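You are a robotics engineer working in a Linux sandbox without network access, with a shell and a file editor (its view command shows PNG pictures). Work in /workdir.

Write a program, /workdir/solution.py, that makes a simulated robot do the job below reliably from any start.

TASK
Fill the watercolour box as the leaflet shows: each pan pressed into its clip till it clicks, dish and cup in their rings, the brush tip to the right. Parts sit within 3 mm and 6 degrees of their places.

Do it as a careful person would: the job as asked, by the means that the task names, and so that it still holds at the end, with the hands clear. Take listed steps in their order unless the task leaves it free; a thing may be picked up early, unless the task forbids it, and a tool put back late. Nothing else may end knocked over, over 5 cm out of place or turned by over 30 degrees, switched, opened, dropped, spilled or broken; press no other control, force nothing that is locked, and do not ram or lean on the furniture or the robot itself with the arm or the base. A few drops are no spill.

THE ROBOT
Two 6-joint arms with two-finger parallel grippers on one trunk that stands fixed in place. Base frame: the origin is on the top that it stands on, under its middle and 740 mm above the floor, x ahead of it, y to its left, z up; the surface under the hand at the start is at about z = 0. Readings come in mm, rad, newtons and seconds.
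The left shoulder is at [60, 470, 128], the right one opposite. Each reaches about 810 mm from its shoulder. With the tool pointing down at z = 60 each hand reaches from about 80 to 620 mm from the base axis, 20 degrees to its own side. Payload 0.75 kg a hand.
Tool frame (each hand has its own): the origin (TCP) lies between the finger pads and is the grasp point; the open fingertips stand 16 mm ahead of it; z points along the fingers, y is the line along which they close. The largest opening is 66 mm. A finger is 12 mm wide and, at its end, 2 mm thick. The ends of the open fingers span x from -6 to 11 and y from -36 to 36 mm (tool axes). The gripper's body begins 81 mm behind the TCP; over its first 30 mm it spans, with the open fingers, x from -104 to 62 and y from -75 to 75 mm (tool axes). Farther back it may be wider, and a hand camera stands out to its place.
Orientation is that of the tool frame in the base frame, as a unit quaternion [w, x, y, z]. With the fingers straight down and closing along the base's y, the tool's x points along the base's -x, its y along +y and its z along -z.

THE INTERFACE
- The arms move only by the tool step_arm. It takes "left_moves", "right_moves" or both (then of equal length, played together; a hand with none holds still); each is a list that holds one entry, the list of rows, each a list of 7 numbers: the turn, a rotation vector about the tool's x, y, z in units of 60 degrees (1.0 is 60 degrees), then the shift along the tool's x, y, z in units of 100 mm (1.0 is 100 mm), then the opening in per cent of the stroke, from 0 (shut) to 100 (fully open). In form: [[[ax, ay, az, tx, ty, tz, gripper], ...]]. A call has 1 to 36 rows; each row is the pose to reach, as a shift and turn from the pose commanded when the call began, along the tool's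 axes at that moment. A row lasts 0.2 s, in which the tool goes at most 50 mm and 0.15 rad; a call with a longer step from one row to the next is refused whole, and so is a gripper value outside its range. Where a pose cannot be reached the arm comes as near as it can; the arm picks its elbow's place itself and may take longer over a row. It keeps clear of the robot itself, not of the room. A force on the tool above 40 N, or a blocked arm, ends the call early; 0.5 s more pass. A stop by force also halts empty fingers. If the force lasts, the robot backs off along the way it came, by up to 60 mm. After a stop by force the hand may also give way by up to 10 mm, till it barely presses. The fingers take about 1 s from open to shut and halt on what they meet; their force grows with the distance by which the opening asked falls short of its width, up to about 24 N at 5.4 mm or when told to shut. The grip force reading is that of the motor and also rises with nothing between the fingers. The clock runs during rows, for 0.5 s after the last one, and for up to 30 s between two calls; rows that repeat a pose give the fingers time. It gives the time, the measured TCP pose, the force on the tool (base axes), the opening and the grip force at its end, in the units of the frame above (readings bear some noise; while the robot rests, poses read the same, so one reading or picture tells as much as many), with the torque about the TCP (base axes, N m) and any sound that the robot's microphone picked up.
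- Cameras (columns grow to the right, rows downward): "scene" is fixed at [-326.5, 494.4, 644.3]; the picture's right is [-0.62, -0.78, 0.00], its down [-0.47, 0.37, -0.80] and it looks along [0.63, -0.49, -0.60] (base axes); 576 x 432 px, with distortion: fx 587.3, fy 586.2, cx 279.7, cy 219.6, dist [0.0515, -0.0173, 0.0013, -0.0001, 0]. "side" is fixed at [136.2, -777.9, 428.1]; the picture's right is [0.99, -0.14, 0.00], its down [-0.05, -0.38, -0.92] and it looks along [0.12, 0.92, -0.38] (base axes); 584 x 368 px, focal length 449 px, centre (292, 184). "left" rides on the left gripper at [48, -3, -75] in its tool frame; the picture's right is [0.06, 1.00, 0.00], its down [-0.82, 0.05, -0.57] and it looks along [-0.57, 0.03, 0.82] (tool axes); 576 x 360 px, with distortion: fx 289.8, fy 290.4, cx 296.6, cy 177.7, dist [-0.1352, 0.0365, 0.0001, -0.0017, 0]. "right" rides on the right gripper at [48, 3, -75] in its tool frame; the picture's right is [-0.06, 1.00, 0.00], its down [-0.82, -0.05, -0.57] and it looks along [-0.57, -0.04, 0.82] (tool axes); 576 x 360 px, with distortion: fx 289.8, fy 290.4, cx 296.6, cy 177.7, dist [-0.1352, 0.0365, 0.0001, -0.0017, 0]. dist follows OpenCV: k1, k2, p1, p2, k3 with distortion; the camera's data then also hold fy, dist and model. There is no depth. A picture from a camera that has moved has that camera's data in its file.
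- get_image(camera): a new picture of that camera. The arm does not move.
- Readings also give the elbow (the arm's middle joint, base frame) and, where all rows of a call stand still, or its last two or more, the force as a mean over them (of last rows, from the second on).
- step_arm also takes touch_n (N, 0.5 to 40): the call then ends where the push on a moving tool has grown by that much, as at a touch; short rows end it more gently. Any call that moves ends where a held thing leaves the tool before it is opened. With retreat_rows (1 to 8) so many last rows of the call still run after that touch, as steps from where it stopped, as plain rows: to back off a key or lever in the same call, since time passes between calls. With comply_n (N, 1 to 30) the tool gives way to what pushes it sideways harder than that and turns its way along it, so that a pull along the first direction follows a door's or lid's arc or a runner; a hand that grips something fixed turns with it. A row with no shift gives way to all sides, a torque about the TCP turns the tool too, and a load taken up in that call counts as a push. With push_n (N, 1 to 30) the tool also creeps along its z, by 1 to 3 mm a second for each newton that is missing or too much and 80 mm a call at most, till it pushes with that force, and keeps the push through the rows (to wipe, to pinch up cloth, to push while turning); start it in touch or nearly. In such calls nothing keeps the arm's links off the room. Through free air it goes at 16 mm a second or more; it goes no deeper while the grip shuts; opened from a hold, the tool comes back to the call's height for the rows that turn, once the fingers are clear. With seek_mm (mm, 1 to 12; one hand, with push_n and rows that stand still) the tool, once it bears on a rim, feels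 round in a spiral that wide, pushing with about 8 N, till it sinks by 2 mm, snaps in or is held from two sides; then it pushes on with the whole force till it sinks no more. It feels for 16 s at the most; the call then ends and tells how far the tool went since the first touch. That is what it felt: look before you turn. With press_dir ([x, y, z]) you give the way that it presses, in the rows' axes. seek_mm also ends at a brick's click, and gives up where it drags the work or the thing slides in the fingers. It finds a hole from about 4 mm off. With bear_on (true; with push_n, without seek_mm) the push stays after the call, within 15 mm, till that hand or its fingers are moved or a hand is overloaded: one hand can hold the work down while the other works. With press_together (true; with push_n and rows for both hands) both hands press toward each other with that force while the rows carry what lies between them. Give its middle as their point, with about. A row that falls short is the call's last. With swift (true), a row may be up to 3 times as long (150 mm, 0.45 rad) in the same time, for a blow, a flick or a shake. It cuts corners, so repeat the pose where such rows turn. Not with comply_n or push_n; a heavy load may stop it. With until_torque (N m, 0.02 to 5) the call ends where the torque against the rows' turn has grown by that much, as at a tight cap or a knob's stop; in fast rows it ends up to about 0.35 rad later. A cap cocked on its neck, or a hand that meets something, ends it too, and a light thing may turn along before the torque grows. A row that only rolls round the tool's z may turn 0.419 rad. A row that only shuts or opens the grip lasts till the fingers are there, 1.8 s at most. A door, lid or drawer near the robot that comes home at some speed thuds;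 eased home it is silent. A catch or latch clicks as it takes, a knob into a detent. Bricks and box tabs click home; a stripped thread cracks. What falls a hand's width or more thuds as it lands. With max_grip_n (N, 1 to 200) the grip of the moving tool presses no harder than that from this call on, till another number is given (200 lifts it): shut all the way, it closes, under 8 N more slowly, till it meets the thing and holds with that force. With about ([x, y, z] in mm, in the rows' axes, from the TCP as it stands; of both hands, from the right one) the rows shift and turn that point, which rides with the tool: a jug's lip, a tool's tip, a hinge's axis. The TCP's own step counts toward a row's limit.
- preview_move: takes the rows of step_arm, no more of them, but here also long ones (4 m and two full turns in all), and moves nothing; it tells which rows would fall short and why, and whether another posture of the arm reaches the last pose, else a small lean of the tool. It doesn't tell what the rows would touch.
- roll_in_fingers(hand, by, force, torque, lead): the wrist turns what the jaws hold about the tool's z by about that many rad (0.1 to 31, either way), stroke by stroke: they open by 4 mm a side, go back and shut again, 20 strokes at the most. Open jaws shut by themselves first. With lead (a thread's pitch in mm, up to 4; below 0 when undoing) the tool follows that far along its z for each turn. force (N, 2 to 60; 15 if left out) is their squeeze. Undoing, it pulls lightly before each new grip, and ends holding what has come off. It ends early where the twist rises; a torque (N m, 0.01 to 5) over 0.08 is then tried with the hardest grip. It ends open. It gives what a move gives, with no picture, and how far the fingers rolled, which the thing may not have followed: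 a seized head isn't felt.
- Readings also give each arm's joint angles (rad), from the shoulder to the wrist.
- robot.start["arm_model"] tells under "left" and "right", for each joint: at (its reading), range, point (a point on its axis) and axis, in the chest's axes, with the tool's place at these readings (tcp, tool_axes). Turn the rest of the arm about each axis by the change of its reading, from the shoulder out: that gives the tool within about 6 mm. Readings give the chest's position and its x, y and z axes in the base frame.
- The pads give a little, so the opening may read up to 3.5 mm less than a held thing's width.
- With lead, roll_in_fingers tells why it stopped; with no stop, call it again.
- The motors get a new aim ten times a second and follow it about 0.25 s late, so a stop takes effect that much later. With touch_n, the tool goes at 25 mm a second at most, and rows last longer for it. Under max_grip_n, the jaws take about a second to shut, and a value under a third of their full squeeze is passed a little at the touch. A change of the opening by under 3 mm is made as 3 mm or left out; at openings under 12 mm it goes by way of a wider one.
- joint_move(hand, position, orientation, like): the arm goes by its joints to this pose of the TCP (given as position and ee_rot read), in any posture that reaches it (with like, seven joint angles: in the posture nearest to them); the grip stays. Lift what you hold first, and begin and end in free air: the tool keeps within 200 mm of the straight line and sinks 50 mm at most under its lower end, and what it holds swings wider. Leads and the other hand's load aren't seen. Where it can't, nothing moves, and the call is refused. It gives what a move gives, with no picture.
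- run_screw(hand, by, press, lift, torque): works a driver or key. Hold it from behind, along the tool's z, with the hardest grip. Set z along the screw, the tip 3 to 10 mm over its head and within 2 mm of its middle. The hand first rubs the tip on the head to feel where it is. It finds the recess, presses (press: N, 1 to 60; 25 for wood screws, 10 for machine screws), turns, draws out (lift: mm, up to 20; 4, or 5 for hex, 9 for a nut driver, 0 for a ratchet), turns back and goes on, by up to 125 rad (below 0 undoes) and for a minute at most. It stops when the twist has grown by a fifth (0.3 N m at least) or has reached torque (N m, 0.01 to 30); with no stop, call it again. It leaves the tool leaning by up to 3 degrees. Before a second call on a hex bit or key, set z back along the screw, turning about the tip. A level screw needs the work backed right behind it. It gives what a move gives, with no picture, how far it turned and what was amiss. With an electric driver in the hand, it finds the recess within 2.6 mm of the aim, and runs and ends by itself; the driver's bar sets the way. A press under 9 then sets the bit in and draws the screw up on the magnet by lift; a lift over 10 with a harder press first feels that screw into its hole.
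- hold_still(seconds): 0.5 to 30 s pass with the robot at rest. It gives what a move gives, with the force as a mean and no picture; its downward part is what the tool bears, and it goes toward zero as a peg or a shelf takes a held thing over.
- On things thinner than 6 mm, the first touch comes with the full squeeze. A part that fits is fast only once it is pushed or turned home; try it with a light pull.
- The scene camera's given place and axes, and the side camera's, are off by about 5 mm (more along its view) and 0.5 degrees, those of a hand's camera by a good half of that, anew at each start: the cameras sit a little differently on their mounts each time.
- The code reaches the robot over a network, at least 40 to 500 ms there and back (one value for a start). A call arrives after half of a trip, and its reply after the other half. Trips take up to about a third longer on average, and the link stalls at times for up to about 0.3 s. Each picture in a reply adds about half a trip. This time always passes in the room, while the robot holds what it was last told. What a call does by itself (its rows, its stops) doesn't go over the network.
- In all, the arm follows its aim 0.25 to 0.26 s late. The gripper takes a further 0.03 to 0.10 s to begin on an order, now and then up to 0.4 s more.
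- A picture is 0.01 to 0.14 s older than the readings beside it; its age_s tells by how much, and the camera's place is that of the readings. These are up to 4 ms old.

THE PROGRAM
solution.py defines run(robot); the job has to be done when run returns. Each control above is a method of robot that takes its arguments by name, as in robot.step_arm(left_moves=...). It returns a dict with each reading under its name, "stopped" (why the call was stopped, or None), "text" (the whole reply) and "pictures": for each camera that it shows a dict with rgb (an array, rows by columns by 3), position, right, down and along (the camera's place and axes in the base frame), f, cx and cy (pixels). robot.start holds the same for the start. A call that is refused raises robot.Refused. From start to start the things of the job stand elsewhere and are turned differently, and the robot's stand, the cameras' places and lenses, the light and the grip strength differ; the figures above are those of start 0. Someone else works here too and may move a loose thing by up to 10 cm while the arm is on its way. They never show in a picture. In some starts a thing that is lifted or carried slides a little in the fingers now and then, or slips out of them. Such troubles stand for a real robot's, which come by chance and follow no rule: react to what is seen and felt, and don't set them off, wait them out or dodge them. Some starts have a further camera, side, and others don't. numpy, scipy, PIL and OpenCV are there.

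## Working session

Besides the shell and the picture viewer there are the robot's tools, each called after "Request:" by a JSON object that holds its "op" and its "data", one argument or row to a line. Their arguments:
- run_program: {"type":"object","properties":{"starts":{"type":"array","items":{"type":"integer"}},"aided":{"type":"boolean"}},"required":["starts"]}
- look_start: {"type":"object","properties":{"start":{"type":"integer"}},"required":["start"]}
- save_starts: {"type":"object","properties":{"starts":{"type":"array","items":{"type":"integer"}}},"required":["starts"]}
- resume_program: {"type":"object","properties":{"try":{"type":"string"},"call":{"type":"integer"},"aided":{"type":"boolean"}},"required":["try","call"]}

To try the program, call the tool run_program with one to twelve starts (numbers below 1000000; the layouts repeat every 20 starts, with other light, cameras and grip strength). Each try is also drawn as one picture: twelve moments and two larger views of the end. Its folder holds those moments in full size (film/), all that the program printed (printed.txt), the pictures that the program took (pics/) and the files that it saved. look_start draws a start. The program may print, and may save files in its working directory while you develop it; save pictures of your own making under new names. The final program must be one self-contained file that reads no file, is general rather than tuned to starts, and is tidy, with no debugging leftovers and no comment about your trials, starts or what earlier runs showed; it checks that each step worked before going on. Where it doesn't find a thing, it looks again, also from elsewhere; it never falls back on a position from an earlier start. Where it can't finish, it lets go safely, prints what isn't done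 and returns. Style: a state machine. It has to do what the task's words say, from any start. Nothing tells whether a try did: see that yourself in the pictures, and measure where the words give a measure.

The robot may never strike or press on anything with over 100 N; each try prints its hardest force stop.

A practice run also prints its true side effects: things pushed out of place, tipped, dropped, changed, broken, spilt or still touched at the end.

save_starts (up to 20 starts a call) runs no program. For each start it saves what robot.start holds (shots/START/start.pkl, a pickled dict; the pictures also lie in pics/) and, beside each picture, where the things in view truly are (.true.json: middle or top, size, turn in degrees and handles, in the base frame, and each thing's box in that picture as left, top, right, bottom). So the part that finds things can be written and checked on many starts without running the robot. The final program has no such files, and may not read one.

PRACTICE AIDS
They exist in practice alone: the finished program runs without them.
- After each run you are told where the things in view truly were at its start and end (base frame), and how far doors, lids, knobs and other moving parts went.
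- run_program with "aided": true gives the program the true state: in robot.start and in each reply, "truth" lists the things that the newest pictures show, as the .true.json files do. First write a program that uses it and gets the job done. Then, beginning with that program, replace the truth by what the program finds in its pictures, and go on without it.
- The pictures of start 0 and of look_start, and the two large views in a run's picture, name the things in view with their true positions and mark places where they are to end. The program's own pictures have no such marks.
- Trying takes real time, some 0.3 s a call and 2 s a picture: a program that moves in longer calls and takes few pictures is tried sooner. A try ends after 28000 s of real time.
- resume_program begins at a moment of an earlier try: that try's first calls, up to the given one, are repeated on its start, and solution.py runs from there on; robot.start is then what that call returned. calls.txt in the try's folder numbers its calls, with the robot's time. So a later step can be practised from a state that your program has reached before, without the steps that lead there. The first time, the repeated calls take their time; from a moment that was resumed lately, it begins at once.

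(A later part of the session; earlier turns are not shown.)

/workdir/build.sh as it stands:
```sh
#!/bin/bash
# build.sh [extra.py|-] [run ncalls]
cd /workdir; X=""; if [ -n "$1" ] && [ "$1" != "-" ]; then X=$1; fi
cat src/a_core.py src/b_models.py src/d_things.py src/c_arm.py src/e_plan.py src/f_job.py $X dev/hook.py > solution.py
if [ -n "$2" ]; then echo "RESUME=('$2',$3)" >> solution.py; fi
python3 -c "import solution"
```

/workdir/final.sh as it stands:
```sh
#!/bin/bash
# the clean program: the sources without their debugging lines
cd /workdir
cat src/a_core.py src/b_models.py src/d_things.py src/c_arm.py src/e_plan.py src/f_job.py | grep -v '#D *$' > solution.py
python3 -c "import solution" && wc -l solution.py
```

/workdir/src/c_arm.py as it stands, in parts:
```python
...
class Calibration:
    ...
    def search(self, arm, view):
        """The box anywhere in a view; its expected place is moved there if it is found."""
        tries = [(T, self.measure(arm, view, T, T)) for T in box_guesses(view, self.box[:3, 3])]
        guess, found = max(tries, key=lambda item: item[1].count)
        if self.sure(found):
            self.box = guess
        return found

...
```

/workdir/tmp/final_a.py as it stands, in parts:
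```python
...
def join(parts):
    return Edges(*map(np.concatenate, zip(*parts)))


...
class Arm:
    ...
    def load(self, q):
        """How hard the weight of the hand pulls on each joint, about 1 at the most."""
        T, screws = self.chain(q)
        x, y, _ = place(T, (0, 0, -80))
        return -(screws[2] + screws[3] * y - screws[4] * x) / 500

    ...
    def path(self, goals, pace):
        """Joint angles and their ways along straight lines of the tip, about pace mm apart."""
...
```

Request:
{"op": "run_program", "data": {
  "starts": [100,101,102,103,104,105,106,107,108,109],
  "aided": false
}}

```text
start 100: the program ran to its end; ended at 626 s after 353 calls; force stops 0; side effects: none; picture: runs/023_start100/film.png
truly, at the start (base frame, mm): porcelain mixing dish middle [367.0, -177.0, 20.0], turned -154.0 degrees; copper water cup middle [396.0, -259.0, 29.0], turned -153.0 degrees; pocket brush middle [226.0, -246.0, 23.0], turned -90.0 degrees; paint pan middle [323.0, 222.0, 18.0], turned 162.0 degrees; paint pan middle [254.0, 241.0, 18.0], turned 98.0 degrees; paint pan middle [427.0, 192.0, 18.0], turned -177.0 degrees; paint pan middle [191.0, 162.0, 18.0], turned -88.0 degrees; paint pan middle [381.0, 291.0, 18.0], turned 77.0 degrees; paint pan middle [375.0, 211.0, 18.0], turned -91.0 degrees; paint pan middle [182.0, 316.0, 18.0], turned -74.0 degrees; paint pan middle [305.0, 263.0, 18.0], turned -93.0 degrees; paint pan middle [189.0, 225.0, 18.0], turned -20.0 degrees; paint pan middle [270.0, 150.0, 18.0], turned -79.0 degrees; enamel paint box middle [295.0, 10.0, 20.0], turned -90.0 degrees; watercolour ware board middle [320.0, 10.0, 12.0], turned -90.0 degrees; watercolour box leaflet middle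 [590.0, 62.0, 133.0], turned -86.0 degrees
truly, at the end (base frame, mm): porcelain mixing dish middle [335.0, -65.0, 24.0], turned -153.0 degrees; copper water cup middle [276.0, -65.0, 33.0], turned -154.0 degrees; pocket brush middle [239.0, 28.0, 27.0], turned -90.0 degrees; paint pan middle [338.0, 90.0, 22.0], turned -90.0 degrees; paint pan middle [338.0, 64.0, 22.0], turned 90.0 degrees; paint pan middle [338.0, 38.0, 22.0], turned 90.0 degrees; paint pan middle [338.0, 12.0, 22.0], turned 90.0 degrees; paint pan middle [338.0, -14.0, 22.0], turned 90.0 degrees; paint pan middle [282.0, 90.0, 22.0], turned -89.0 degrees; paint pan middle [282.0, 64.0, 22.0], turned -90.0 degrees; paint pan middle [282.0, 38.0, 22.0], turned -90.0 degrees; paint pan middle [282.0, 12.0, 22.0], turned -90.0 degrees; paint pan middle [282.0, -14.0, 22.0], turned 90.0 degrees
The box is filled.

start 101: the program ran to its end; ended at 1220 s after 557 calls; force stops 0; side effects: none; picture: runs/023_start101/film.png
truly, at the start (base frame, mm): porcelain mixing dish middle [426.0, -227.0, 20.0], turned -167.0 degrees; copper water cup middle [356.0, -386.0, 29.0], turned 4.0 degrees; pocket brush middle [226.0, -296.0, 23.0], turned -90.0 degrees; paint pan middle [355.0, 185.0, 18.0], turned -169.0 degrees; paint pan middle [222.0, 220.0, 18.0], turned -30.0 degrees; paint pan middle [436.0, 79.0, 18.0], turned -140.0 degrees; paint pan middle [235.0, 109.0, 18.0], turned -85.0 degrees; paint pan middle [425.0, 277.0, 18.0], turned 33.0 degrees; paint pan middle [456.0, 185.0, 18.0], turned 109.0 degrees; paint pan middle [235.0, 265.0, 18.0], turned -95.0 degrees; paint pan middle [305.0, 213.0, 18.0], turned -93.0 degrees; paint pan middle [235.0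, 161.0, 18.0], turned -92.0 degrees; paint pan middle [323.0, 115.0, 18.0], turned -117.0 degrees; enamel paint box middle [295.0, -40.0, 20.0], turned -90.0 degrees; watercolour ware board middle [320.0, -40.0, 12.0], turned -90.0 degrees; watercolour box leaflet middle [603.0, -78.0, 133.0], turned -93.0 degrees
truly, at the end (base frame, mm): porcelain mixing dish middle [332.0, -112.0, 24.0], turned -88.0 degrees; copper water cup middle [272.0, -112.0, 33.0], turned -95.0 degrees; pocket brush middle [235.0, -19.0, 27.0], turned -90.0 degrees; paint pan middle [334.0, 43.0, 22.0], turned -90.0 degrees; paint pan middle [334.0, 17.0, 22.0], turned 90.0 degrees; paint pan middle [334.0, -9.0, 22.0], turned 90.0 degrees; paint pan middle [334.0, -35.0, 22.0], turned 90.0 degrees; paint pan middle [334.0, -61.0, 22.0], turned 90.0 degrees; paint pan middle [278.0, 43.0, 22.0], turned -90.0 degrees; paint pan middle [278.0, 17.0, 22.0], turned -90.0 degrees; paint pan middle [278.0, -9.0, 22.0], turned -90.0 degrees; paint pan middle [278.0, -35.0, 22.0], turned 90.0 degrees; paint pan middle [278.0, -61.0, 22.0], turned -89.0 degrees; enamel paint box middle [290.0, -39.0, 20.0], turned -90.0 degrees; watercolour ware board middle [320.0, -40.0, 12.0], turned -90.0 degrees
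cup: there is no way to grip it where it lies
The box is filled.

start 102: the program ran to its end; ended at 568 s after 343 calls; force stops 0; side effects: none; picture: runs/023_start102/film.png
truly, at the start (base frame, mm): porcelain mixing dish middle [432.0, -192.0, 20.0], turned 94.0 degrees; copper water cup middle [440.0, -319.0, 29.0], turned 100.0 degrees; pocket brush middle [225.0, -297.0, 23.0], turned -90.0 degrees; paint pan middle [305.0, 161.0, 18.0], turned -86.0 degrees; paint pan middle [251.0, 195.0, 18.0], turned -134.0 degrees; paint pan middle [375.0, 109.0, 18.0], turned -95.0 degrees; paint pan middle [235.0, 109.0, 18.0], turned -85.0 degrees; paint pan middle [432.0, 258.0, 18.0], turned -86.0 degrees; paint pan middle [457.0, 164.0, 18.0], turned -139.0 degrees; paint pan middle [231.0, 290.0, 18.0], turned 66.0 degrees; paint pan middle [349.0, 240.0, 18.0], turned -96.0 degrees; paint pan middle [202.0, 157.0, 18.0], turned 120.0 degrees; paint pan middle [305.0, 109.0, 18.0], turned -90.0 degrees; enamel paint box middle [295.0, -40.0, 20.0], turned -90.0 degrees; watercolour ware board middle [320.0, -40.0, 12.0], turned -90.0 degrees; watercolour box leaflet middle [601.0, -56.0, 133.0], turned -93.0 degrees
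truly, at the end (base frame, mm): porcelain mixing dish middle [338.0, -118.0, 24.0], turned 95.0 degrees; copper water cup middle [278.0, -119.0, 33.0], turned 69.0 degrees; pocket brush middle [241.0, -27.0, 27.0], turned -90.0 degrees; paint pan middle [340.0, 37.0, 22.0], turned -89.0 degrees; paint pan middle [340.0, 11.0, 22.0], turned -90.0 degrees; paint pan middle [340.0, -15.0, 22.0], turned -90.0 degrees; paint pan middle [340.0, -41.0, 22.0], turned 90.0 degrees; paint pan middle [340.0, -67.0, 22.0], turned -90.0 degrees; paint pan middle [284.0, 36.0, 22.0], turned 90.0 degrees; paint pan middle [284.0, 10.0, 22.0], turned 90.0 degrees; paint pan middle [284.0, -16.0, 22.0], turned -90.0 degrees; paint pan middle [284.0, -42.0, 22.0], turned -90.0 degrees; paint pan middle [284.0, -68.0, 22.0], turned -90.0 degrees; enamel paint box middle [296.0, -45.0, 20.0], turned -90.0 degrees; watercolour ware board middle [320.0, -40.0, 12.0], turned -90.0 degrees
The box is filled.

start 103: the program ran to its end; ended at 596 s after 340 calls; force stops 0; side effects: none; picture: runs/023_start103/film.png
truly, at the start (base frame, mm): porcelain mixing dish middle [428.0, -295.0, 20.0], turned -49.0 degrees; copper water cup middle [368.0, -468.0, 17.0], turned 145.0 degrees; pocket brush middle [225.0, -347.0, 23.0], turned -90.0 degrees; paint pan middle [311.0, 132.0, 18.0], turned 55.0 degrees; paint pan middle [187.0, 182.0, 18.0], turned 73.0 degrees; paint pan middle [406.0, 42.0, 18.0], turned -178.0 degrees; paint pan middle [164.0, 13.0, 6.0], turned 13.0 degrees; paint pan middle [361.0, 241.0, 18.0], turned -151.0 degrees; paint pan middle [375.0, 111.0, 18.0], turned -91.0 degrees; paint pan middle [235.0, 215.0, 18.0], turned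 -95.0 degrees; paint pan middle [340.0, 181.0, 18.0], turned -162.0 degrees; paint pan middle [220.0, 125.0, 18.0], turned -28.0 degrees; paint pan middle [289.0, 59.0, 18.0], turned -114.0 degrees; enamel paint box middle [295.0, -90.0, 20.0], turned -90.0 degrees; watercolour ware board middle [320.0, -90.0, 12.0], turned -90.0 degrees; watercolour box leaflet middle [592.0, -108.0, 133.0], turned -95.0 degrees
truly, at the end (base frame, mm): porcelain mixing dish middle [337.0, -161.0, 24.0], turned 28.0 degrees; copper water cup middle [278.0, -160.0, 33.0], turned 161.0 degrees; pocket brush middle [242.0, -68.0, 27.0], turned -90.0 degrees; paint pan middle [340.0, -6.0, 22.0], turned 90.0 degrees; paint pan middle [340.0, -32.0, 22.0], turned 90.0 degrees; paint pan middle [340.0, -58.0, 22.0], turned 90.0 degrees; paint pan middle [340.0, -84.0, 22.0], turned 90.0 degrees; paint pan middle [340.0, -110.0, 22.0], turned -90.0 degrees; paint pan middle [284.0, -6.0, 22.0], turned -90.0 degrees; paint pan middle [284.0, -32.0, 22.0], turned -90.0 degrees; paint pan middle [284.0, -58.0, 22.0], turned -90.0 degrees; paint pan middle [284.0, -84.0, 22.0], turned -90.0 degrees; paint pan middle [284.0, -110.0, 22.0], turned -90.0 degrees; enamel paint box middle [296.0, -88.0, 20.0], turned -90.0 degrees; watercolour ware board middle [320.0, -90.0, 12.0], turned -90.0 degrees
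The box is filled.

start 104: the program ran to its end; ended at 664 s after 384 calls; force stops 0; side effects: none; picture: runs/023_start104/film.png
truly, at the start (base frame, mm): porcelain mixing dish middle [309.0, -170.0, 20.0], turned -110.0 degrees; copper water cup middle [218.0, -251.0, 29.0], turned 77.0 degrees; pocket brush middle [125.0, -247.0, 23.0], turned -90.0 degrees; paint pan middle [267.0, 195.0, 18.0], turned -137.0 degrees; paint pan middle [50.0, 266.0, 6.0], turned -164.0 degrees; paint pan middle [306.0, 102.0, 18.0], turned -23.0 degrees; paint pan middle [83.0, 174.0, 18.0], turned 160.0 degrees; paint pan middle [305.0, 347.0, 18.0], turned 136.0 degrees; paint pan middle [337.0, 218.0, 18.0], turned -43.0 degrees; paint pan middle [140.0, 330.0, 18.0], turned -122.0 degrees; paint pan middle [227.0, 271.0, 18.0], turned -81.0 degrees; paint pan middle [135.0, 211.0, 18.0], turned -92.0 degrees; paint pan middle [206.0, 175.0, 18.0], turned 22.0 degrees; watercolour box leaflet middle [507.0, -68.0, 133.0], turned -89.0 degrees
truly, at the end (base frame, mm): porcelain mixing dish middle [236.0, -66.0, 24.0], turned -173.0 degrees; copper water cup middle [176.0, -66.0, 33.0], turned 80.0 degrees; pocket brush middle [139.0, 26.0, 27.0], turned -90.0 degrees; paint pan middle [238.0, 88.0, 22.0], turned -90.0 degrees; paint pan middle [238.0, 62.0, 22.0], turned 90.0 degrees; paint pan middle [238.0, 36.0, 22.0], turned 90.0 degrees; paint pan middle [238.0, 10.0, 22.0], turned 90.0 degrees; paint pan middle [238.0, -16.0, 22.0], turned -90.0 degrees; paint pan middle [182.0, 89.0, 22.0], turned 90.0 degrees; paint pan middle [182.0, 63.0, 22.0], turned 90.0 degrees; paint pan middle [182.0, 37.0, 22.0], turned -90.0 degrees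; paint pan middle [182.0, 11.0, 22.0], turned -90.0 degrees; paint pan middle [182.0, -15.0, 22.0], turned 90.0 degrees
The box is filled.

start 105: the program ran to its end; ended at 651 s after 379 calls; force stops 0; side effects: none; picture: runs/023_start105/film.png
truly, at the start (base frame, mm): porcelain mixing dish middle [453.0, -245.0, 20.0], turned 134.0 degrees; copper water cup middle [413.0, -337.0, 29.0], turned 47.0 degrees; pocket brush middle [225.0, -297.0, 23.0], turned -90.0 degrees; paint pan middle [330.0, 154.0, 18.0], turned 41.0 degrees; paint pan middle [235.0, 213.0, 18.0], turned -88.0 degrees; paint pan middle [425.0, 51.0, 18.0], turned -95.0 degrees; paint pan middle [194.0, 106.0, 18.0], turned -111.0 degrees; paint pan middle [435.0, 291.0, 18.0], turned 103.0 degrees; paint pan middle [449.0, 147.0, 18.0], turned -160.0 degrees; paint pan middle [252.0, 319.0, 13.0], turned -152.0 degrees; paint pan middle [345.0, 224.0, 18.0], turned 121.0 degrees; paint pan middle [194.0, 164.0, 18.0], turned -160.0 degrees; paint pan middle [305.0, 109.0, 18.0], turned -90.0 degrees; enamel paint box middle [295.0, -40.0, 20.0], turned -90.0 degrees; watercolour ware board middle [320.0, -40.0, 12.0], turned -90.0 degrees; watercolour box leaflet middle [609.0, -40.0, 133.0], turned -90.0 degrees
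truly, at the end (base frame, mm): porcelain mixing dish middle [338.0, -109.0, 24.0], turned 138.0 degrees; copper water cup middle [279.0, -109.0, 33.0], turned 43.0 degrees; pocket brush middle [242.0, -17.0, 27.0], turned -90.0 degrees; paint pan middle [341.0, 45.0, 22.0], turned 90.0 degrees; paint pan middle [341.0, 19.0, 22.0], turned 90.0 degrees; paint pan middle [341.0, -7.0, 22.0], turned -90.0 degrees; paint pan middle [341.0, -33.0, 22.0], turned 90.0 degrees; paint pan middle [341.0, -59.0, 22.0], turned 90.0 degrees; paint pan middle [285.0, 45.0, 22.0], turned 90.0 degrees; paint pan middle [285.0, 19.0, 22.0], turned -90.0 degrees; paint pan middle [285.0, -7.0, 22.0], turned -90.0 degrees; paint pan middle [285.0, -33.0, 22.0], turned -90.0 degrees; paint pan middle [285.0, -59.0, 22.0], turned -90.0 degrees; enamel paint box middle [297.0, -37.0, 20.0], turned -90.0 degrees; watercolour ware board middle [320.0, -40.0, 12.0], turned -90.0 degrees
The box is filled.

start 106: the program ran to its end; ended at 766 s after 355 calls; force stops 0; side effects: none; picture: runs/023_start106/film.png
truly, at the start (base frame, mm): porcelain mixing dish middle [399.0, -275.0, 20.0], turned -98.0 degrees; copper water cup middle [374.0, -378.0, 29.0], turned 37.0 degrees; pocket brush middle [226.0, -346.0, 23.0], turned -90.0 degrees; paint pan middle [305.0, 111.0, 18.0], turned -86.0 degrees; paint pan middle [134.0, 134.0, 6.0], turned -62.0 degrees; paint pan middle [352.0, 50.0, 18.0], turned 55.0 degrees; paint pan middle [184.0, 27.0, 18.0], turned 50.0 degrees; paint pan middle [340.0, 225.0, 18.0], turned 29.0 degrees; paint pan middle [367.0, 99.0, 18.0], turned 86.0 degrees; paint pan middle [152.0, 244.0, 10.0], turned 141.0 degrees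; paint pan middle [305.0, 163.0, 18.0], turned -93.0 degrees; paint pan middle [146.0, 77.0, 6.0], turned 52.0 degrees; paint pan middle [305.0, 59.0, 18.0], turned -90.0 degrees; enamel paint box middle [295.0, -90.0, 20.0], turned -90.0 degrees; watercolour ware board middle [320.0, -90.0, 12.0], turned -90.0 degrees; watercolour box leaflet middle [580.0, -78.0, 133.0], turned -91.0 degrees
truly, at the end (base frame, mm): porcelain mixing dish middle [338.0, -164.0, 24.0], turned -34.0 degrees; copper water cup middle [278.0, -164.0, 33.0], turned 43.0 degrees; pocket brush middle [241.0, -72.0, 27.0], turned -90.0 degrees; paint pan middle [340.0, -9.0, 22.0], turned -90.0 degrees; paint pan middle [340.0, -35.0, 22.0], turned 90.0 degrees; paint pan middle [340.0, -61.0, 22.0], turned 90.0 degrees; paint pan middle [340.0, -87.0, 22.0], turned 90.0 degrees; paint pan middle [340.0, -113.0, 22.0], turned 90.0 degrees; paint pan middle [284.0, -9.0, 22.0], turned 90.0 degrees; paint pan middle [284.0, -35.0, 22.0], turned 90.0 degrees; paint pan middle [284.0, -61.0, 22.0], turned -90.0 degrees; paint pan middle [284.0, -87.0, 22.0], turned 90.0 degrees; paint pan middle [284.0, -113.0, 22.0], turned -90.0 degrees; enamel paint box middle [296.0, -91.0, 20.0], turned -90.0 degrees; watercolour ware board middle [320.0, -90.0, 12.0], turned -90.0 degrees
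The box is filled.

start 107: the program ran to its end; ended at 674 s after 432 calls; force stops 0; side effects: none; picture: runs/023_start107/film.png
truly, at the start (base frame, mm): porcelain mixing dish middle [394.0, -165.0, 20.0], turned 167.0 degrees; copper water cup middle [407.0, -302.0, 29.0], turned -30.0 degrees; pocket brush middle [225.0, -247.0, 23.0], turned -90.0 degrees; paint pan middle [261.0, 177.0, 18.0], turned -6.0 degrees; paint pan middle [135.0, 292.0, 6.0], turned 119.0 degrees; paint pan middle [375.0, 159.0, 18.0], turned -95.0 degrees; paint pan middle [162.0, 150.0, 6.0], turned 55.0 degrees; paint pan middle [397.0, 355.0, 18.0], turned 31.0 degrees; paint pan middle [375.0, 211.0, 18.0], turned -91.0 degrees; paint pan middle [249.0, 397.0, 6.0], turned 129.0 degrees; paint pan middle [305.0, 263.0, 18.0], turned -93.0 degrees; paint pan middle [199.0, 234.0, 18.0], turned 100.0 degrees; paint pan middle [305.0, 159.0, 18.0], turned -90.0 degrees; enamel paint box middle [295.0, 10.0, 20.0], turned -90.0 degrees; watercolour ware board middle [320.0, 10.0, 12.0], turned -90.0 degrees
truly, at the end (base frame, mm): porcelain mixing dish middle [337.0, -57.0, 24.0], turned 171.0 degrees; copper water cup middle [277.0, -57.0, 33.0], turned -23.0 degrees; pocket brush middle [240.0, 34.0, 27.0], turned -90.0 degrees; paint pan middle [339.0, 98.0, 22.0], turned -91.0 degrees; paint pan middle [339.0, 72.0, 22.0], turned 90.0 degrees; paint pan middle [339.0, 46.0, 22.0], turned -90.0 degrees; paint pan middle [339.0, 20.0, 22.0], turned 90.0 degrees; paint pan middle [339.0, -6.0, 22.0], turned 90.0 degrees; paint pan middle [283.0, 97.0, 22.0], turned 91.0 degrees; paint pan middle [283.0, 71.0, 22.0], turned 90.0 degrees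; paint pan middle [283.0, 45.0, 22.0], turned -90.0 degrees; paint pan middle [283.0, 19.0, 22.0], turned 90.0 degrees; paint pan middle [283.0, -7.0, 22.0], turned -90.0 degrees
blue: it does not go into its place
The box is filled.

start 108: the program ran to its end; ended at 910 s after 437 calls; force stops 0; side effects: none; picture: runs/023_start108/film.png
truly, at the start (base frame, mm): porcelain mixing dish middle [389.0, -210.0, 20.0], turned -114.0 degrees; copper water cup middle [332.0, -411.0, 17.0], turned 143.0 degrees; pocket brush middle [225.0, -297.0, 23.0], turned -90.0 degrees; paint pan middle [284.0, 153.0, 18.0], turned 158.0 degrees; paint pan middle [158.0, 205.0, 6.0], turned 35.0 degrees; paint pan middle [417.0, 77.0, 18.0], turned -35.0 degrees; paint pan middle [158.0, 30.0, 6.0], turned -121.0 degrees; paint pan middle [359.0, 284.0, 18.0], turned 61.0 degrees; paint pan middle [375.0, 161.0, 18.0], turned -91.0 degrees; paint pan middle [153.0, 257.0, 6.0], turned -10.0 degrees; paint pan middle [278.0, 223.0, 18.0], turned -83.0 degrees; paint pan middle [164.0, 149.0, 11.0], turned 111.0 degrees; paint pan middle [305.0, 109.0, 18.0], turned -90.0 degrees; enamel paint box middle [295.0, -40.0, 20.0], turned -90.0 degrees; watercolour ware board middle [320.0, -40.0, 12.0], turned -90.0 degrees; watercolour box leaflet middle [613.0, -43.0, 133.0], turned -92.0 degrees
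truly, at the end (base frame, mm): porcelain mixing dish middle [334.0, -113.0, 24.0], turned -116.0 degrees; copper water cup middle [274.0, -114.0, 33.0], turned 139.0 degrees; pocket brush middle [236.0, -22.0, 27.0], turned -89.0 degrees; paint pan middle [334.0, 42.0, 22.0], turned 91.0 degrees; paint pan middle [335.0, 16.0, 22.0], turned -90.0 degrees; paint pan middle [335.0, -10.0, 22.0], turned 91.0 degrees; paint pan middle [335.0, -36.0, 22.0], turned -89.0 degrees; paint pan middle [335.0, -62.0, 22.0], turned 91.0 degrees; paint pan middle [278.0, 41.0, 22.0], turned -90.0 degrees; paint pan middle [279.0, 15.0, 22.0], turned -89.0 degrees; paint pan middle [279.0, -11.0, 22.0], turned -89.0 degrees; paint pan middle [279.0, -37.0, 22.0], turned 91.0 degrees; paint pan middle [279.0, -63.0, 22.0], turned -89.0 degrees; enamel paint box middle [291.0, -41.0, 20.0], turned -89.0 degrees; watercolour ware board middle [320.0, -40.0, 12.0], turned -90.0 degrees
red: it is not seated yet
The box is filled.

start 109: the program ran to its end; ended at 688 s after 395 calls; force stops 0; side effects: none; picture: runs/023_start109/film.png
truly, at the start (base frame, mm): porcelain mixing dish middle [440.0, -243.0, 20.0], turned 158.0 degrees; copper water cup middle [330.0, -381.0, 29.0], turned 113.0 degrees; pocket brush middle [226.0, -296.0, 23.0], turned -90.0 degrees; paint pan middle [294.0, 155.0, 18.0], turned -165.0 degrees; paint pan middle [160.0, 212.0, 6.0], turned 121.0 degrees; paint pan middle [426.0, 119.0, 18.0], turned 180.0 degrees; paint pan middle [184.0, 91.0, 18.0], turned -62.0 degrees; paint pan middle [385.0, 241.0, 18.0], turned -150.0 degrees; paint pan middle [375.0, 161.0, 18.0], turned -91.0 degrees; paint pan middle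 [144.0, 278.0, 6.0], turned -86.0 degrees; paint pan middle [305.0, 213.0, 18.0], turned -93.0 degrees; paint pan middle [204.0, 171.0, 18.0], turned 2.0 degrees; paint pan middle [275.0, 104.0, 18.0], turned 72.0 degrees; enamel paint box middle [295.0, -40.0, 20.0], turned -90.0 degrees; watercolour ware board middle [320.0, -40.0, 12.0], turned -90.0 degrees; watercolour box leaflet middle [617.0, -71.0, 133.0], turned -90.0 degrees
truly, at the end (base frame, mm): porcelain mixing dish middle [339.0, -113.0, 24.0], turned 105.0 degrees; copper water cup middle [279.0, -112.0, 33.0], turned 121.0 degrees; pocket brush middle [242.0, -20.0, 27.0], turned -91.0 degrees; paint pan middle [342.0, 42.0, 22.0], turned -90.0 degrees; paint pan middle [342.0, 16.0, 22.0], turned 89.0 degrees; paint pan middle [342.0, -10.0, 22.0], turned 89.0 degrees; paint pan middle [342.0, -36.0, 22.0], turned 90.0 degrees; paint pan middle [341.0, -62.0, 22.0], turned -91.0 degrees; paint pan middle [286.0, 43.0, 22.0], turned -91.0 degrees; paint pan middle [286.0, 17.0, 22.0], turned 89.0 degrees; paint pan middle [286.0, -9.0, 22.0], turned -91.0 degrees; paint pan middle [286.0, -35.0, 22.0], turned 89.0 degrees; paint pan middle [285.0, -61.0, 22.0], turned 89.0 degrees; enamel paint box middle [298.0, -39.0, 20.0], turned -91.0 degrees; watercolour ware board middle [320.0, -40.0, 12.0], turned -90.0 degrees
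The box is filled.
```

```bash
cd /workdir && cmp solution.py tmp/final_a.py && ls runs/023_start101 && ls runs/023_start101/pics | wc -l && head -5 runs/023_start101/calls.txt && ls runs/023_start101/pics | tail -5; for s in 100 101 102 103 104 105 106 107 108 109; do echo "$s: $(grep -ci 'thud\|left the\|slip\|fell\|stopp' runs/023_start$s/calls.txt)"; done
```

```text
calls.txt
film
film.png
pics
printed.txt
solution.py
380
1 3.1 s joint_move
2 6.1 s step_arm
3 7.3 s joint_move
4 11.1 s step_arm
5 11.6 s get_image
605_right.png
607_right.json
607_right.png
609_right.json
609_right.png
100: 0
101: 0
102: 0
103: 0
104: 0
105: 0
106: 0
107: 0
108: 0
109: 0
```

View /workdir/runs/023_start101/film.png

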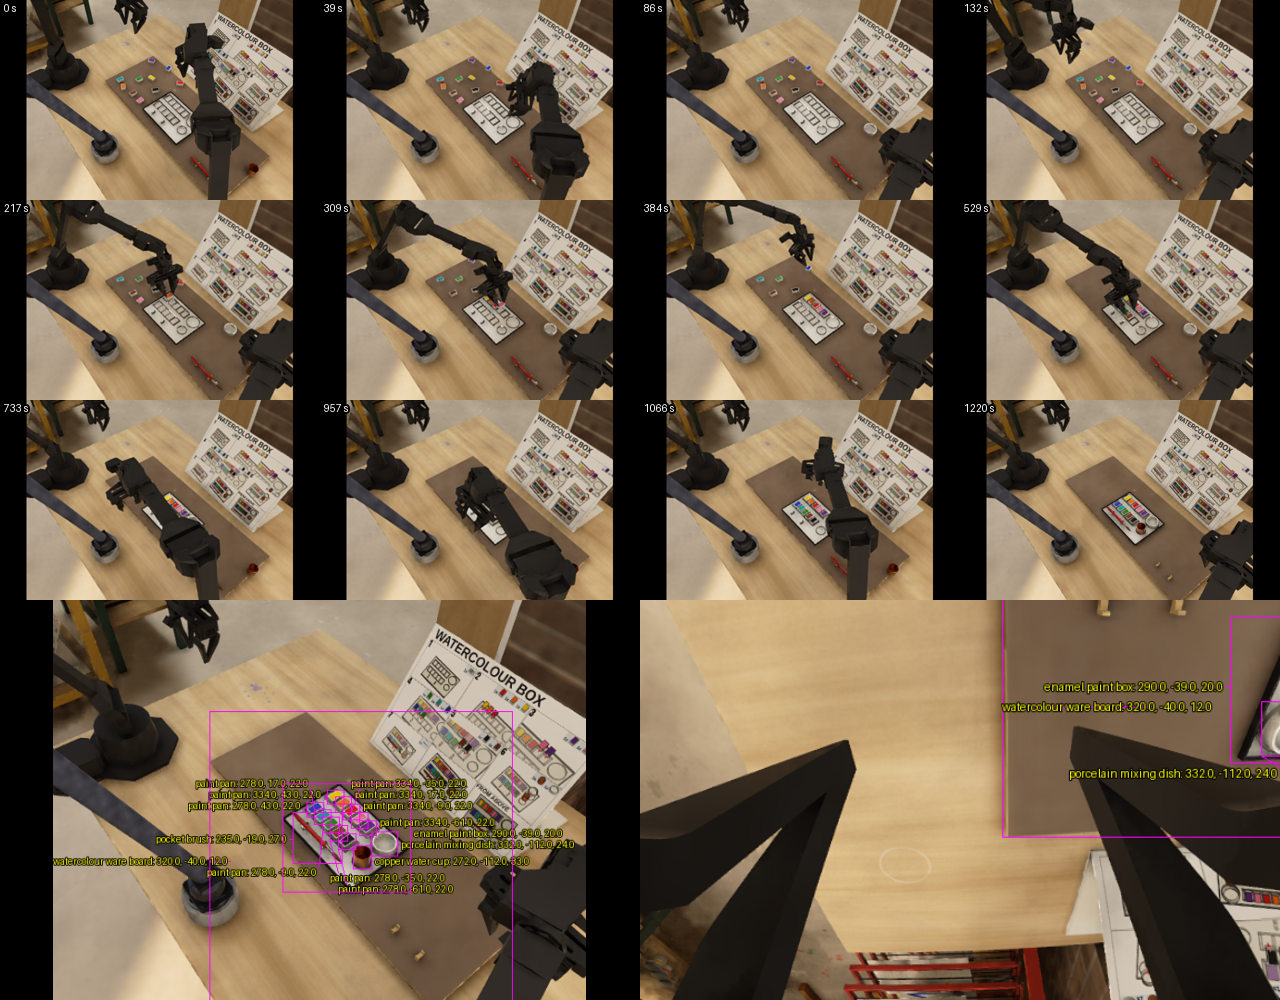

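```bash
cd /workdir && ls runs/023_start101/film && cat runs/023_start101/printed.txt && ./build.sh && cat tmp/dbg.sh
```

```text
00_0s.png
01_39s.png
02_86s.png
03_132s.png
04_217s.png
05_309s.png
06_384s.png
07_529s.png
08_733s.png
09_957s.png
10_1066s.png
11_1220s.png
cup: there is no way to grip it where it lies
The box is filled.
#!/bin/bash
# dbg.sh run from to : compact log
awk -v a=$2 -v b=$3 '{n=substr($1,2)+0; if(n>=a&&n<=b) print}' runs/$1/dbg.txt | grep -vE "${4:-reach|text:|saw pan.*\]$}" | sed -E 's/ t=[0-9.]+\]/]/; s/ +/ /g; s/\[ /[/g' | cut -c1-190
```

Request:
{"op": "run_program", "data": {
  "starts": [101,107,108],
  "aided": true
}}

```text
start 101: the program ran to its end; ended at 779 s after 387 calls; force stops 0; side effects: none; picture: runs/024_start101/film.png
truly, at the start (base frame, mm): porcelain mixing dish middle [426.0, -227.0, 20.0], turned -167.0 degrees; copper water cup middle [356.0, -386.0, 29.0], turned 4.0 degrees; pocket brush middle [226.0, -296.0, 23.0], turned -90.0 degrees; paint pan middle [355.0, 185.0, 18.0], turned -169.0 degrees; paint pan middle [222.0, 220.0, 18.0], turned -30.0 degrees; paint pan middle [436.0, 79.0, 18.0], turned -140.0 degrees; paint pan middle [235.0, 109.0, 18.0], turned -85.0 degrees; paint pan middle [425.0, 277.0, 18.0], turned 33.0 degrees; paint pan middle [456.0, 185.0, 18.0], turned 109.0 degrees; paint pan middle [235.0, 265.0, 18.0], turned -95.0 degrees; paint pan middle [305.0, 213.0, 18.0], turned -93.0 degrees; paint pan middle [235.0, 161.0, 18.0], turned -92.0 degrees; paint pan middle [323.0, 115.0, 18.0], turned -117.0 degrees; enamel paint box middle [295.0, -40.0, 20.0], turned -90.0 degrees; watercolour ware board middle [320.0, -40.0, 12.0], turned -90.0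 degrees; watercolour box leaflet middle [603.0, -78.0, 133.0], turned -93.0 degrees
truly, at the end (base frame, mm): porcelain mixing dish middle [334.0, -113.0, 24.0], turned -89.0 degrees; copper water cup middle [275.0, -113.0, 33.0], turned 158.0 degrees; pocket brush middle [238.0, -21.0, 27.0], turned -90.0 degrees; paint pan middle [336.0, 41.0, 22.0], turned -90.0 degrees; paint pan middle [336.0, 15.0, 22.0], turned 90.0 degrees; paint pan middle [336.0, -11.0, 22.0], turned 90.0 degrees; paint pan middle [336.0, -37.0, 22.0], turned 90.0 degrees; paint pan middle [336.0, -63.0, 22.0], turned 90.0 degrees; paint pan middle [280.0, 41.0, 22.0], turned -90.0 degrees; paint pan middle [280.0, 15.0, 22.0], turned -90.0 degrees; paint pan middle [280.0, -11.0, 22.0], turned -90.0 degrees; paint pan middle [280.0, -37.0, 22.0], turned 90.0 degrees; paint pan middle [280.0, -63.0, 22.0], turned -90.0 degrees; enamel paint box middle [292.0, -41.0, 20.0], turned -90.0 degrees; watercolour ware board middle [320.0, -40.0, 12.0], turned -90.0 degrees
The box is filled.

start 107: the program ran to its end; ended at 598 s after 400 calls; force stops 0; side effects: none; picture: runs/024_start107/film.png
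truly, at the start (base frame, mm): porcelain mixing dish middle [394.0, -165.0, 20.0], turned 167.0 degrees; copper water cup middle [407.0, -302.0, 29.0], turned -30.0 degrees; pocket brush middle [225.0, -247.0, 23.0], turned -90.0 degrees; paint pan middle [261.0, 177.0, 18.0], turned -6.0 degrees; paint pan middle [135.0, 292.0, 6.0], turned 119.0 degrees; paint pan middle [375.0, 159.0, 18.0], turned -95.0 degrees; paint pan middle [162.0, 150.0, 6.0], turned 55.0 degrees; paint pan middle [397.0, 355.0, 18.0], turned 31.0 degrees; paint pan middle [375.0, 211.0, 18.0], turned -91.0 degrees; paint pan middle [249.0, 397.0, 6.0], turned 129.0 degrees; paint pan middle [305.0, 263.0, 18.0], turned -93.0 degrees; paint pan middle [199.0, 234.0, 18.0], turned 100.0 degrees; paint pan middle [305.0, 159.0, 18.0], turned -90.0 degrees; enamel paint box middle [295.0, 10.0, 20.0], turned -90.0 degrees; watercolour ware board middle [320.0, 10.0, 12.0], turned -90.0 degrees
truly, at the end (base frame, mm): porcelain mixing dish middle [339.0, -62.0, 24.0], turned 167.0 degrees; copper water cup middle [279.0, -62.0, 33.0], turned -35.0 degrees; pocket brush middle [242.0, 29.0, 27.0], turned -90.0 degrees; paint pan middle [342.0, 93.0, 22.0], turned -91.0 degrees; paint pan middle [342.0, 67.0, 22.0], turned 90.0 degrees; paint pan middle [342.0, 41.0, 22.0], turned -90.0 degrees; paint pan middle [342.0, 15.0, 22.0], turned 90.0 degrees; paint pan middle [342.0, -11.0, 22.0], turned 90.0 degrees; paint pan middle [286.0, 93.0, 22.0], turned -90.0 degrees; paint pan middle [286.0, 67.0, 22.0], turned -90.0 degrees; paint pan middle [286.0, 41.0, 22.0], turned -90.0 degrees; paint pan middle [286.0, 15.0, 22.0], turned -90.0 degrees; paint pan middle [286.0, -11.0, 22.0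], turned -90.0 degrees
The box is filled.

start 108: the program ran to its end; ended at 844 s after 412 calls; force stops 0; side effects: none; picture: runs/024_start108/film.png
truly, at the start (base frame, mm): porcelain mixing dish middle [389.0, -210.0, 20.0], turned -114.0 degrees; copper water cup middle [332.0, -411.0, 17.0], turned 143.0 degrees; pocket brush middle [225.0, -297.0, 23.0], turned -90.0 degrees; paint pan middle [284.0, 153.0, 18.0], turned 158.0 degrees; paint pan middle [158.0, 205.0, 6.0], turned 35.0 degrees; paint pan middle [417.0, 77.0, 18.0], turned -35.0 degrees; paint pan middle [158.0, 30.0, 6.0], turned -121.0 degrees; paint pan middle [359.0, 284.0, 18.0], turned 61.0 degrees; paint pan middle [375.0, 161.0, 18.0], turned -91.0 degrees; paint pan middle [153.0, 257.0, 6.0], turned -10.0 degrees; paint pan middle [278.0, 223.0, 18.0], turned -83.0 degrees; paint pan middle [164.0, 149.0, 11.0], turned 111.0 degrees; paint pan middle [305.0, 109.0, 18.0], turned -90.0 degrees; enamel paint box middle [295.0, -40.0, 20.0], turned -90.0 degrees; watercolour ware board middle [320.0, -40.0, 12.0], turned -90.0 degrees; watercolour box leaflet middle [613.0, -43.0, 133.0], turned -92.0 degrees
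truly, at the end (base frame, mm): porcelain mixing dish middle [335.0, -116.0, 24.0], turned -110.0 degrees; copper water cup middle [275.0, -116.0, 33.0], turned 148.0 degrees; pocket brush middle [237.0, -24.0, 27.0], turned -89.0 degrees; paint pan middle [335.0, 40.0, 22.0], turned 91.0 degrees; paint pan middle [335.0, 14.0, 22.0], turned -89.0 degrees; paint pan middle [336.0, -12.0, 22.0], turned 91.0 degrees; paint pan middle [336.0, -38.0, 22.0], turned -89.0 degrees; paint pan middle [336.0, -64.0, 22.0], turned 91.0 degrees; paint pan middle [279.0, 39.0, 22.0], turned -89.0 degrees; paint pan middle [279.0, 13.0, 22.0], turned -89.0 degrees; paint pan middle [280.0, -13.0, 22.0], turned -89.0 degrees; paint pan middle [280.0, -39.0, 22.0], turned -89.0 degrees; paint pan middle [281.0, -65.0, 22.0], turned -89.0 degrees; enamel paint box middle [292.0, -43.0, 20.0], turned -89.0 degrees; watercolour ware board middle [320.0, -40.0, 12.0], turned -90.0 degrees
brown: the fingers closed wrongly on it
The box is filled.
```

```bash
cd /workdir && ./final.sh && cmp solution.py tmp/final_a.py; python3 - <<'EOF'
import glob,json,os,numpy as np
R='runs/023_start101'
calls=[l.split() for l in open(R+'/calls.txt')]
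fs=sorted(glob.glob(R+'/pics/*.json'))
print(len(fs), sum(c[3]=='get_image' for c in calls), list(json.load(open(fs[-1])).keys()))
print([os.path.basename(f)[:-5] for f in fs[:12]])
gi=[c for c in calls if c[3]=='get_image']
print(gi[:4], gi[-3:])
EOF
tmp/dbg.sh 024_start101 300 390 | grep -n -i "cup\|plan\|hover\|tri\|TROUBLE" | head -40
```

```text
1925 solution.py
190 186 ['position', 'right', 'down', 'along', 'f', 'cx', 'cy', 'fy', 'dist', 'model', 'age_s']
['000_left', '000_right', '000_scene', '000_side', '007_right', '010_right', '012_right', '015_right', '019_right', '022_right', '024_right', '027_right']
[['5', '11.6', 's', 'get_image'], ['7', '17.5', 's', 'get_image'], ['9', '21.6', 's', 'get_image'], ['11', '26.7', 's', 'get_image']] [['552', '1209.7', 's', 'get_image'], ['554', '1213.1', 's', 'get_image'], ['556', '1216.1', 's', 'get_image']]
7:[306] == examine cup
8:[309] saw cup [364.05 -387.21 17.77 0. -0. 83.1 ] 0.97 None
9:[309] == choose cup
10:[309] == plan_grip cup
11:[309] plan right [364.05 -387.21 17.77 0. -0. 83.1 ] pick [-0. 0. -1.] hold [0. -0. -5. 180.01 -0. -0. ] 48.0 [319.37 -293.3 29.5 -0. -0. 75.01] False
12:[309] == approach cup
13:[311] saw cup [353.83 -379.81 19.8 -0. 0. 83.06] 0.68 None
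14:[311] tri [353.83 -379.81 19.8 -0. 0. 83.06]
15:[311] hover [-8.76 9.08 -2.03 -0. 0. 0.04]
16:[311] == choose cup
17:[311] == plan_grip cup
18:[311] plan right [353.83 -379.81 19.8 -0. 0. 83.06] pick [0.01 -0.09 -1. ] hold [0. -0. -5. 179.84 -0. -7.85] 48.0 [319.49 -292.87 29.5 -0. -0. 75.01] False
19:[311] == approach cup
20:[314] saw cup [355.46 -389.98 24.82 0. -0. 90.81] 0.84 None
21:[314] tri [354.71 -386.17 28.73 0. -0. 90.75]
22:[314] hover [-7.17 -0.07 -8.33 0.64 0. 7.28]
23:[314] == choose cup
24:[314] == plan_grip cup
25:[314] plan right [354.71 -386.17 28.73 0. -0. 90.75] pick [-0.02 0.08 -1. ] hold [0. -0. -5. 179.84 -0. -7.85] 48.0 [319.49 -292.87 29.5 -0. -0. 75.01] False
26:[314] == approach cup
27:[317] saw cup [355.13 -384.13 28.32 -0. -0. 90.77] 0.74 None
28:[317] tri [354.99 -385.74 28.69 -0. 0. 90.88]
29:[317] hover [-0.34 -0.38 0.07 -0.01 0. -0.13]
30:[317] == grip cup
32:[321] == set_down cup
33:[327] == look_around cup
34:[329] saw cup [318.18 -291.25 28.74 0. -0. 100.42] 0.86 None
35:[329] == choose cup
36:[329] == plan_grip cup
37:[329] plan right [318.18 -291.25 28.74 0. -0. 100.42] pick [-0.34 0.03 -0.94] hold [-1.27 0. 3.49 -116.41 116.41 -20.53] 48.0 [-18. -72.6 33.1 0. 0. -90.01] True
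38:[329] == approach cup
39:[331] saw cup [318.2 -291.09 28.5 -0. -0. 100.47] 0.88 None
40:[331] hover [-0.08 0.16 0.22 0.02 -0. -0.05]
41:[331] == grip cup
43:[335] == carry cup
46:[337] == insert cup
51:[344] == release cup
52:[346] == check cup
55:[351] home cup [0.18 -0.12 0.41 -2.21 -0.67 -0. ] 0.84 76
57:[353] home cup [1.05 -0. 1.08 -3.02 1.91 -0. ] 0.89 80
```

```bash
cd /workdir && python3 - <<'EOF'
import glob,json,os,numpy as np,cv2
R='runs/023_start101'
calls=[l.split() for l in open(R+'/calls.txt')]
fs=sorted(glob.glob(R+'/pics/*.json'))[4:]
gi=[c for c in calls if c[3]=='get_image']
rows=[]
for f,c in zip(fs,gi):
    if int(c[0])>295:
        j=json.load(open(f)); p=np.array(j['position']); a=np.array(j['along'])
        hit=p+a*(20-p[2])/a[2]
        rows.append((c[0],c[1],os.path.basename(f)[:-5],p.round(0),hit[:2].round(0)))
print(len(rows))
print('; '.join(f"{r[0]}@{float(r[1]):.0f} z{r[3][2]:.0f} {r[4].astype(int).tolist()}" for r in rows))
import pickle; pickle.dump(rows,open('tmp/rows101.pkl','wb'))
EOF
```

```text
114
297@616 z170 [280, -72]; 300@624 z169 [425, -412]; 302@654 z296 [158, -251]; 304@657 z296 [264, -248]; 306@660 z295 [370, -246]; 308@663 z296 [477, -247]; 310@672 z220 [301, -51]; 312@675 z220 [370, -51]; 314@680 z215 [294, 61]; 317@689 z217 [278, -139]; 319@696 z232 [520, -102]; 321@700 z258 [411, -99]; 323@702 z257 [313, -97]; 325@706 z258 [211, -98]; 327@710 z264 [215, -350]; 329@714 z263 [313, -352]; 331@720 z260 [413, -353]; 333@725 z259 [514, -357]; 335@730 z199 [511, 141]; 337@734 z232 [137, 156]; 339@743 z298 [161, -248]; 341@746 z295 [263, -250]; 343@748 z296 [369, -247]; 345@751 z295 [477, -248]; 347@760 z221 [301, -51]; 349@763 z221 [372, -50]; 351@768 z215 [294, 59]; 354@777 z218 [276, -139]; 356@782 z234 [523, -102]; 358@785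 z259 [412, -97]; 360@788 z258 [311, -96]; 362@793 z258 [213, -98]; 364@797 z264 [215, -350]; 366@800 z261 [312, -354]; 368@806 z259 [414, -354]; 370@809 z261 [515, -355]; 372@814 z199 [506, 139]; 374@818 z229 [137, 153]; 376@824 z298 [159, -247]; 378@827 z296 [262, -249]; 380@830 z296 [371, -247]; 382@833 z297 [479, -248]; 384@840 z220 [300, -49]; 386@843 z221 [372, -48]; 388@848 z218 [293, 60]; 391@857 z218 [277, -139]; 393@862 z233 [522, -102]; 395@865 z258 [411, -98]; 397@868 z257 [313, -97]; 399@872 z260 [212, -98]; 401@876 z264 [214, -351]; 403@880 z261 [313, -355]; 405@887 z260 [412, -353]; 407@891 z261 [514, -355]; 409@896 z198 [507, 140]; 411@900 z232 [134, 157]; 413@906 z299 [160, -247]; 415@909 z295 [263, -249]; 417@912 z296 [370, -249]; 419@915 z296 [477, -246]; 421@924 z221 [300, -49]; 423@926 z220 [372, -49]; 425@932 z217 [294, 60]; 428@941 z218 [278, -139]; 430@947 z234 [522, -102]; 432@950 z260 [413, -99]; 434@953 z257 [310, -95]; 436@958 z258 [212, -98]; 438@962 z266 [215, -353]; 440@965 z260 [309, -353]; 442@972 z261 [412, -352]; 444@975 z261 [513, -356]; 446@981 z198 [507, 140]; 448@985 z232 [136, 156]; 450@992 z298 [159, -248]; 452@995 z297 [263, -247]; 454@998 z295 [370, -249]; 456@1001 z295 [478, -247]; 458@1012 z220 [300, -48]; 460@1015 z219 [370, -48]; 462@1020 z219 [293, 59]; 465@1029 z218 [277, -139]; 467@1036 z234 [523, -103]; 469@1039 z259 [413, -100]; 471@1042 z257 [313, -98]; 473@1046 z260 [212, -97]; 475@1050 z264 [214, -352]; 477@1054 z262 [311, -353]; 479@1058 z261 [413, -354]; 481@1062 z260 [513, -356]; 483@1067 z200 [513, 142]; 485@1071 z233 [138, 157]; 487@1079 z167 [286, -304]; 489@1085 z149 [222, -274]; 495@1096 z156 [234, 1]; 497@1098 z129 [234, -4]; 499@1101 z120 [235, -6]; 504@1108 z147 [234, 2]; 506@1112 z169 [266, 22]; 508@1117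 z168 [184, 17]; 510@1122 z171 [368, -64]; 512@1126 z172 [268, 23]; 514@1132 z164 [370, -306]; 516@1140 z143 [404, -388]; 528@1164 z221 [373, -300]; 530@1170 z166 [346, -293]; 536@1180 z170 [300, -114]; 539@1184 z146 [291, -114]; 546@1194 z170 [296, -113]; 548@1198 z172 [310, -68]; 550@1204 z169 [222, -73]; 552@1210 z171 [368, -66]; 554@1213 z172 [268, 21]; 556@1216 z171 [308, -68]
```

```bash
cd /workdir && python3 - <<'EOF'
import glob,re,collections,numpy as np
# insertion statistics per place, over the recent development runs
st=collections.defaultdict(list)
for f in sorted(glob.glob('runs/02[14]_*/dbg.txt')+glob.glob('runs/01[5-9]_*/dbg.txt')):
    name=None
    for l in open(f):
        m=re.search(r'== (\w+) (\w+)',l)
        if m:
            name=m[2]
            if m[1]=='insert': st[name].append([f.split('/')[1],[]])
        m=re.search(r'down \[([^\]]*)\]',l)
        if m and st[name]: st[name][-1][1].append([float(x) for x in m[1].split()])
for n,v in st.items():
    first=np.array([d[0] for _,d in v if d]); 
    print(f'{n:7s} n={len(v)} tries>1: {sum(len(d)>1 for _,d in v)}  3 tries: {sum(len(d)>2 for _,d in v)} first mean',first.mean(0).round(1),'sd',first.std(0).round(1))
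for r,d in st['blue']:
    if len(d)>1: print(r,d)
EOF
```

```text
yellow  n=32 tries>1: 2  3 tries: 1 first mean [-0.   0.2  0.9] sd [0.8 0.7 0.6]
orange  n=32 tries>1: 0  3 tries: 0 first mean [ 0.1 -0.1  0.9] sd [0.7 0.6 0.3]
red     n=34 tries>1: 2  3 tries: 0 first mean [ 0.  -0.   0.8] sd [0.7 0.7 0.8]
pink    n=33 tries>1: 0  3 tries: 0 first mean [ 0.2 -0.1  1.1] sd [0.8 0.6 0.6]
violet  n=32 tries>1: 0  3 tries: 0 first mean [0.2 0.1 1. ] sd [0.7 0.6 0.4]
blue    n=35 tries>1: 3  3 tries: 3 first mean [-0.2 -0.2  0.9] sd [1.  0.7 1.1]
teal    n=32 tries>1: 2  3 tries: 0 first mean [-0.2 -0.2  1.1] sd [0.7 0.7 0.7]
green   n=33 tries>1: 2  3 tries: 0 first mean [-0.1 -0.1  1.1] sd [0.7 0.5 0.8]
brown   n=32 tries>1: 2  3 tries: 0 first mean [-0.  -0.2  1. ] sd [0.6 0.7 0.8]
black   n=32 tries>1: 1  3 tries: 0 first mean [ 0.  -0.1  0.9] sd [0.8 0.6 0.7]
dish    n=75 tries>1: 2  3 tries: 1 first mean [ 0.1 -0.1  0.5] sd [0.5 0.6 1. ]
cup     n=67 tries>1: 2  3 tries: 2 first mean [-0.1 -0.1 -0.2] sd [0.5 0.5 1.5]
brush   n=67 tries>1: 2  3 tries: 0 first mean [ 0.4 -0.  -0.1] sd [0.6 0.7 1.4]
021_start23 [[1.49, -1.78, 3.51], [-2.81, -0.0, -0.09], [0.58, -1.25, 3.24]]
021_start34 [[-2.88, 0.12, 0.13], [1.11, -1.64, 3.33], [0.79, -1.36, 3.49]]
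024_start107 [[2.0, -2.11, 3.81], [0.6, -2.73, 3.65], [0.57, -0.3, 3.58]]
```

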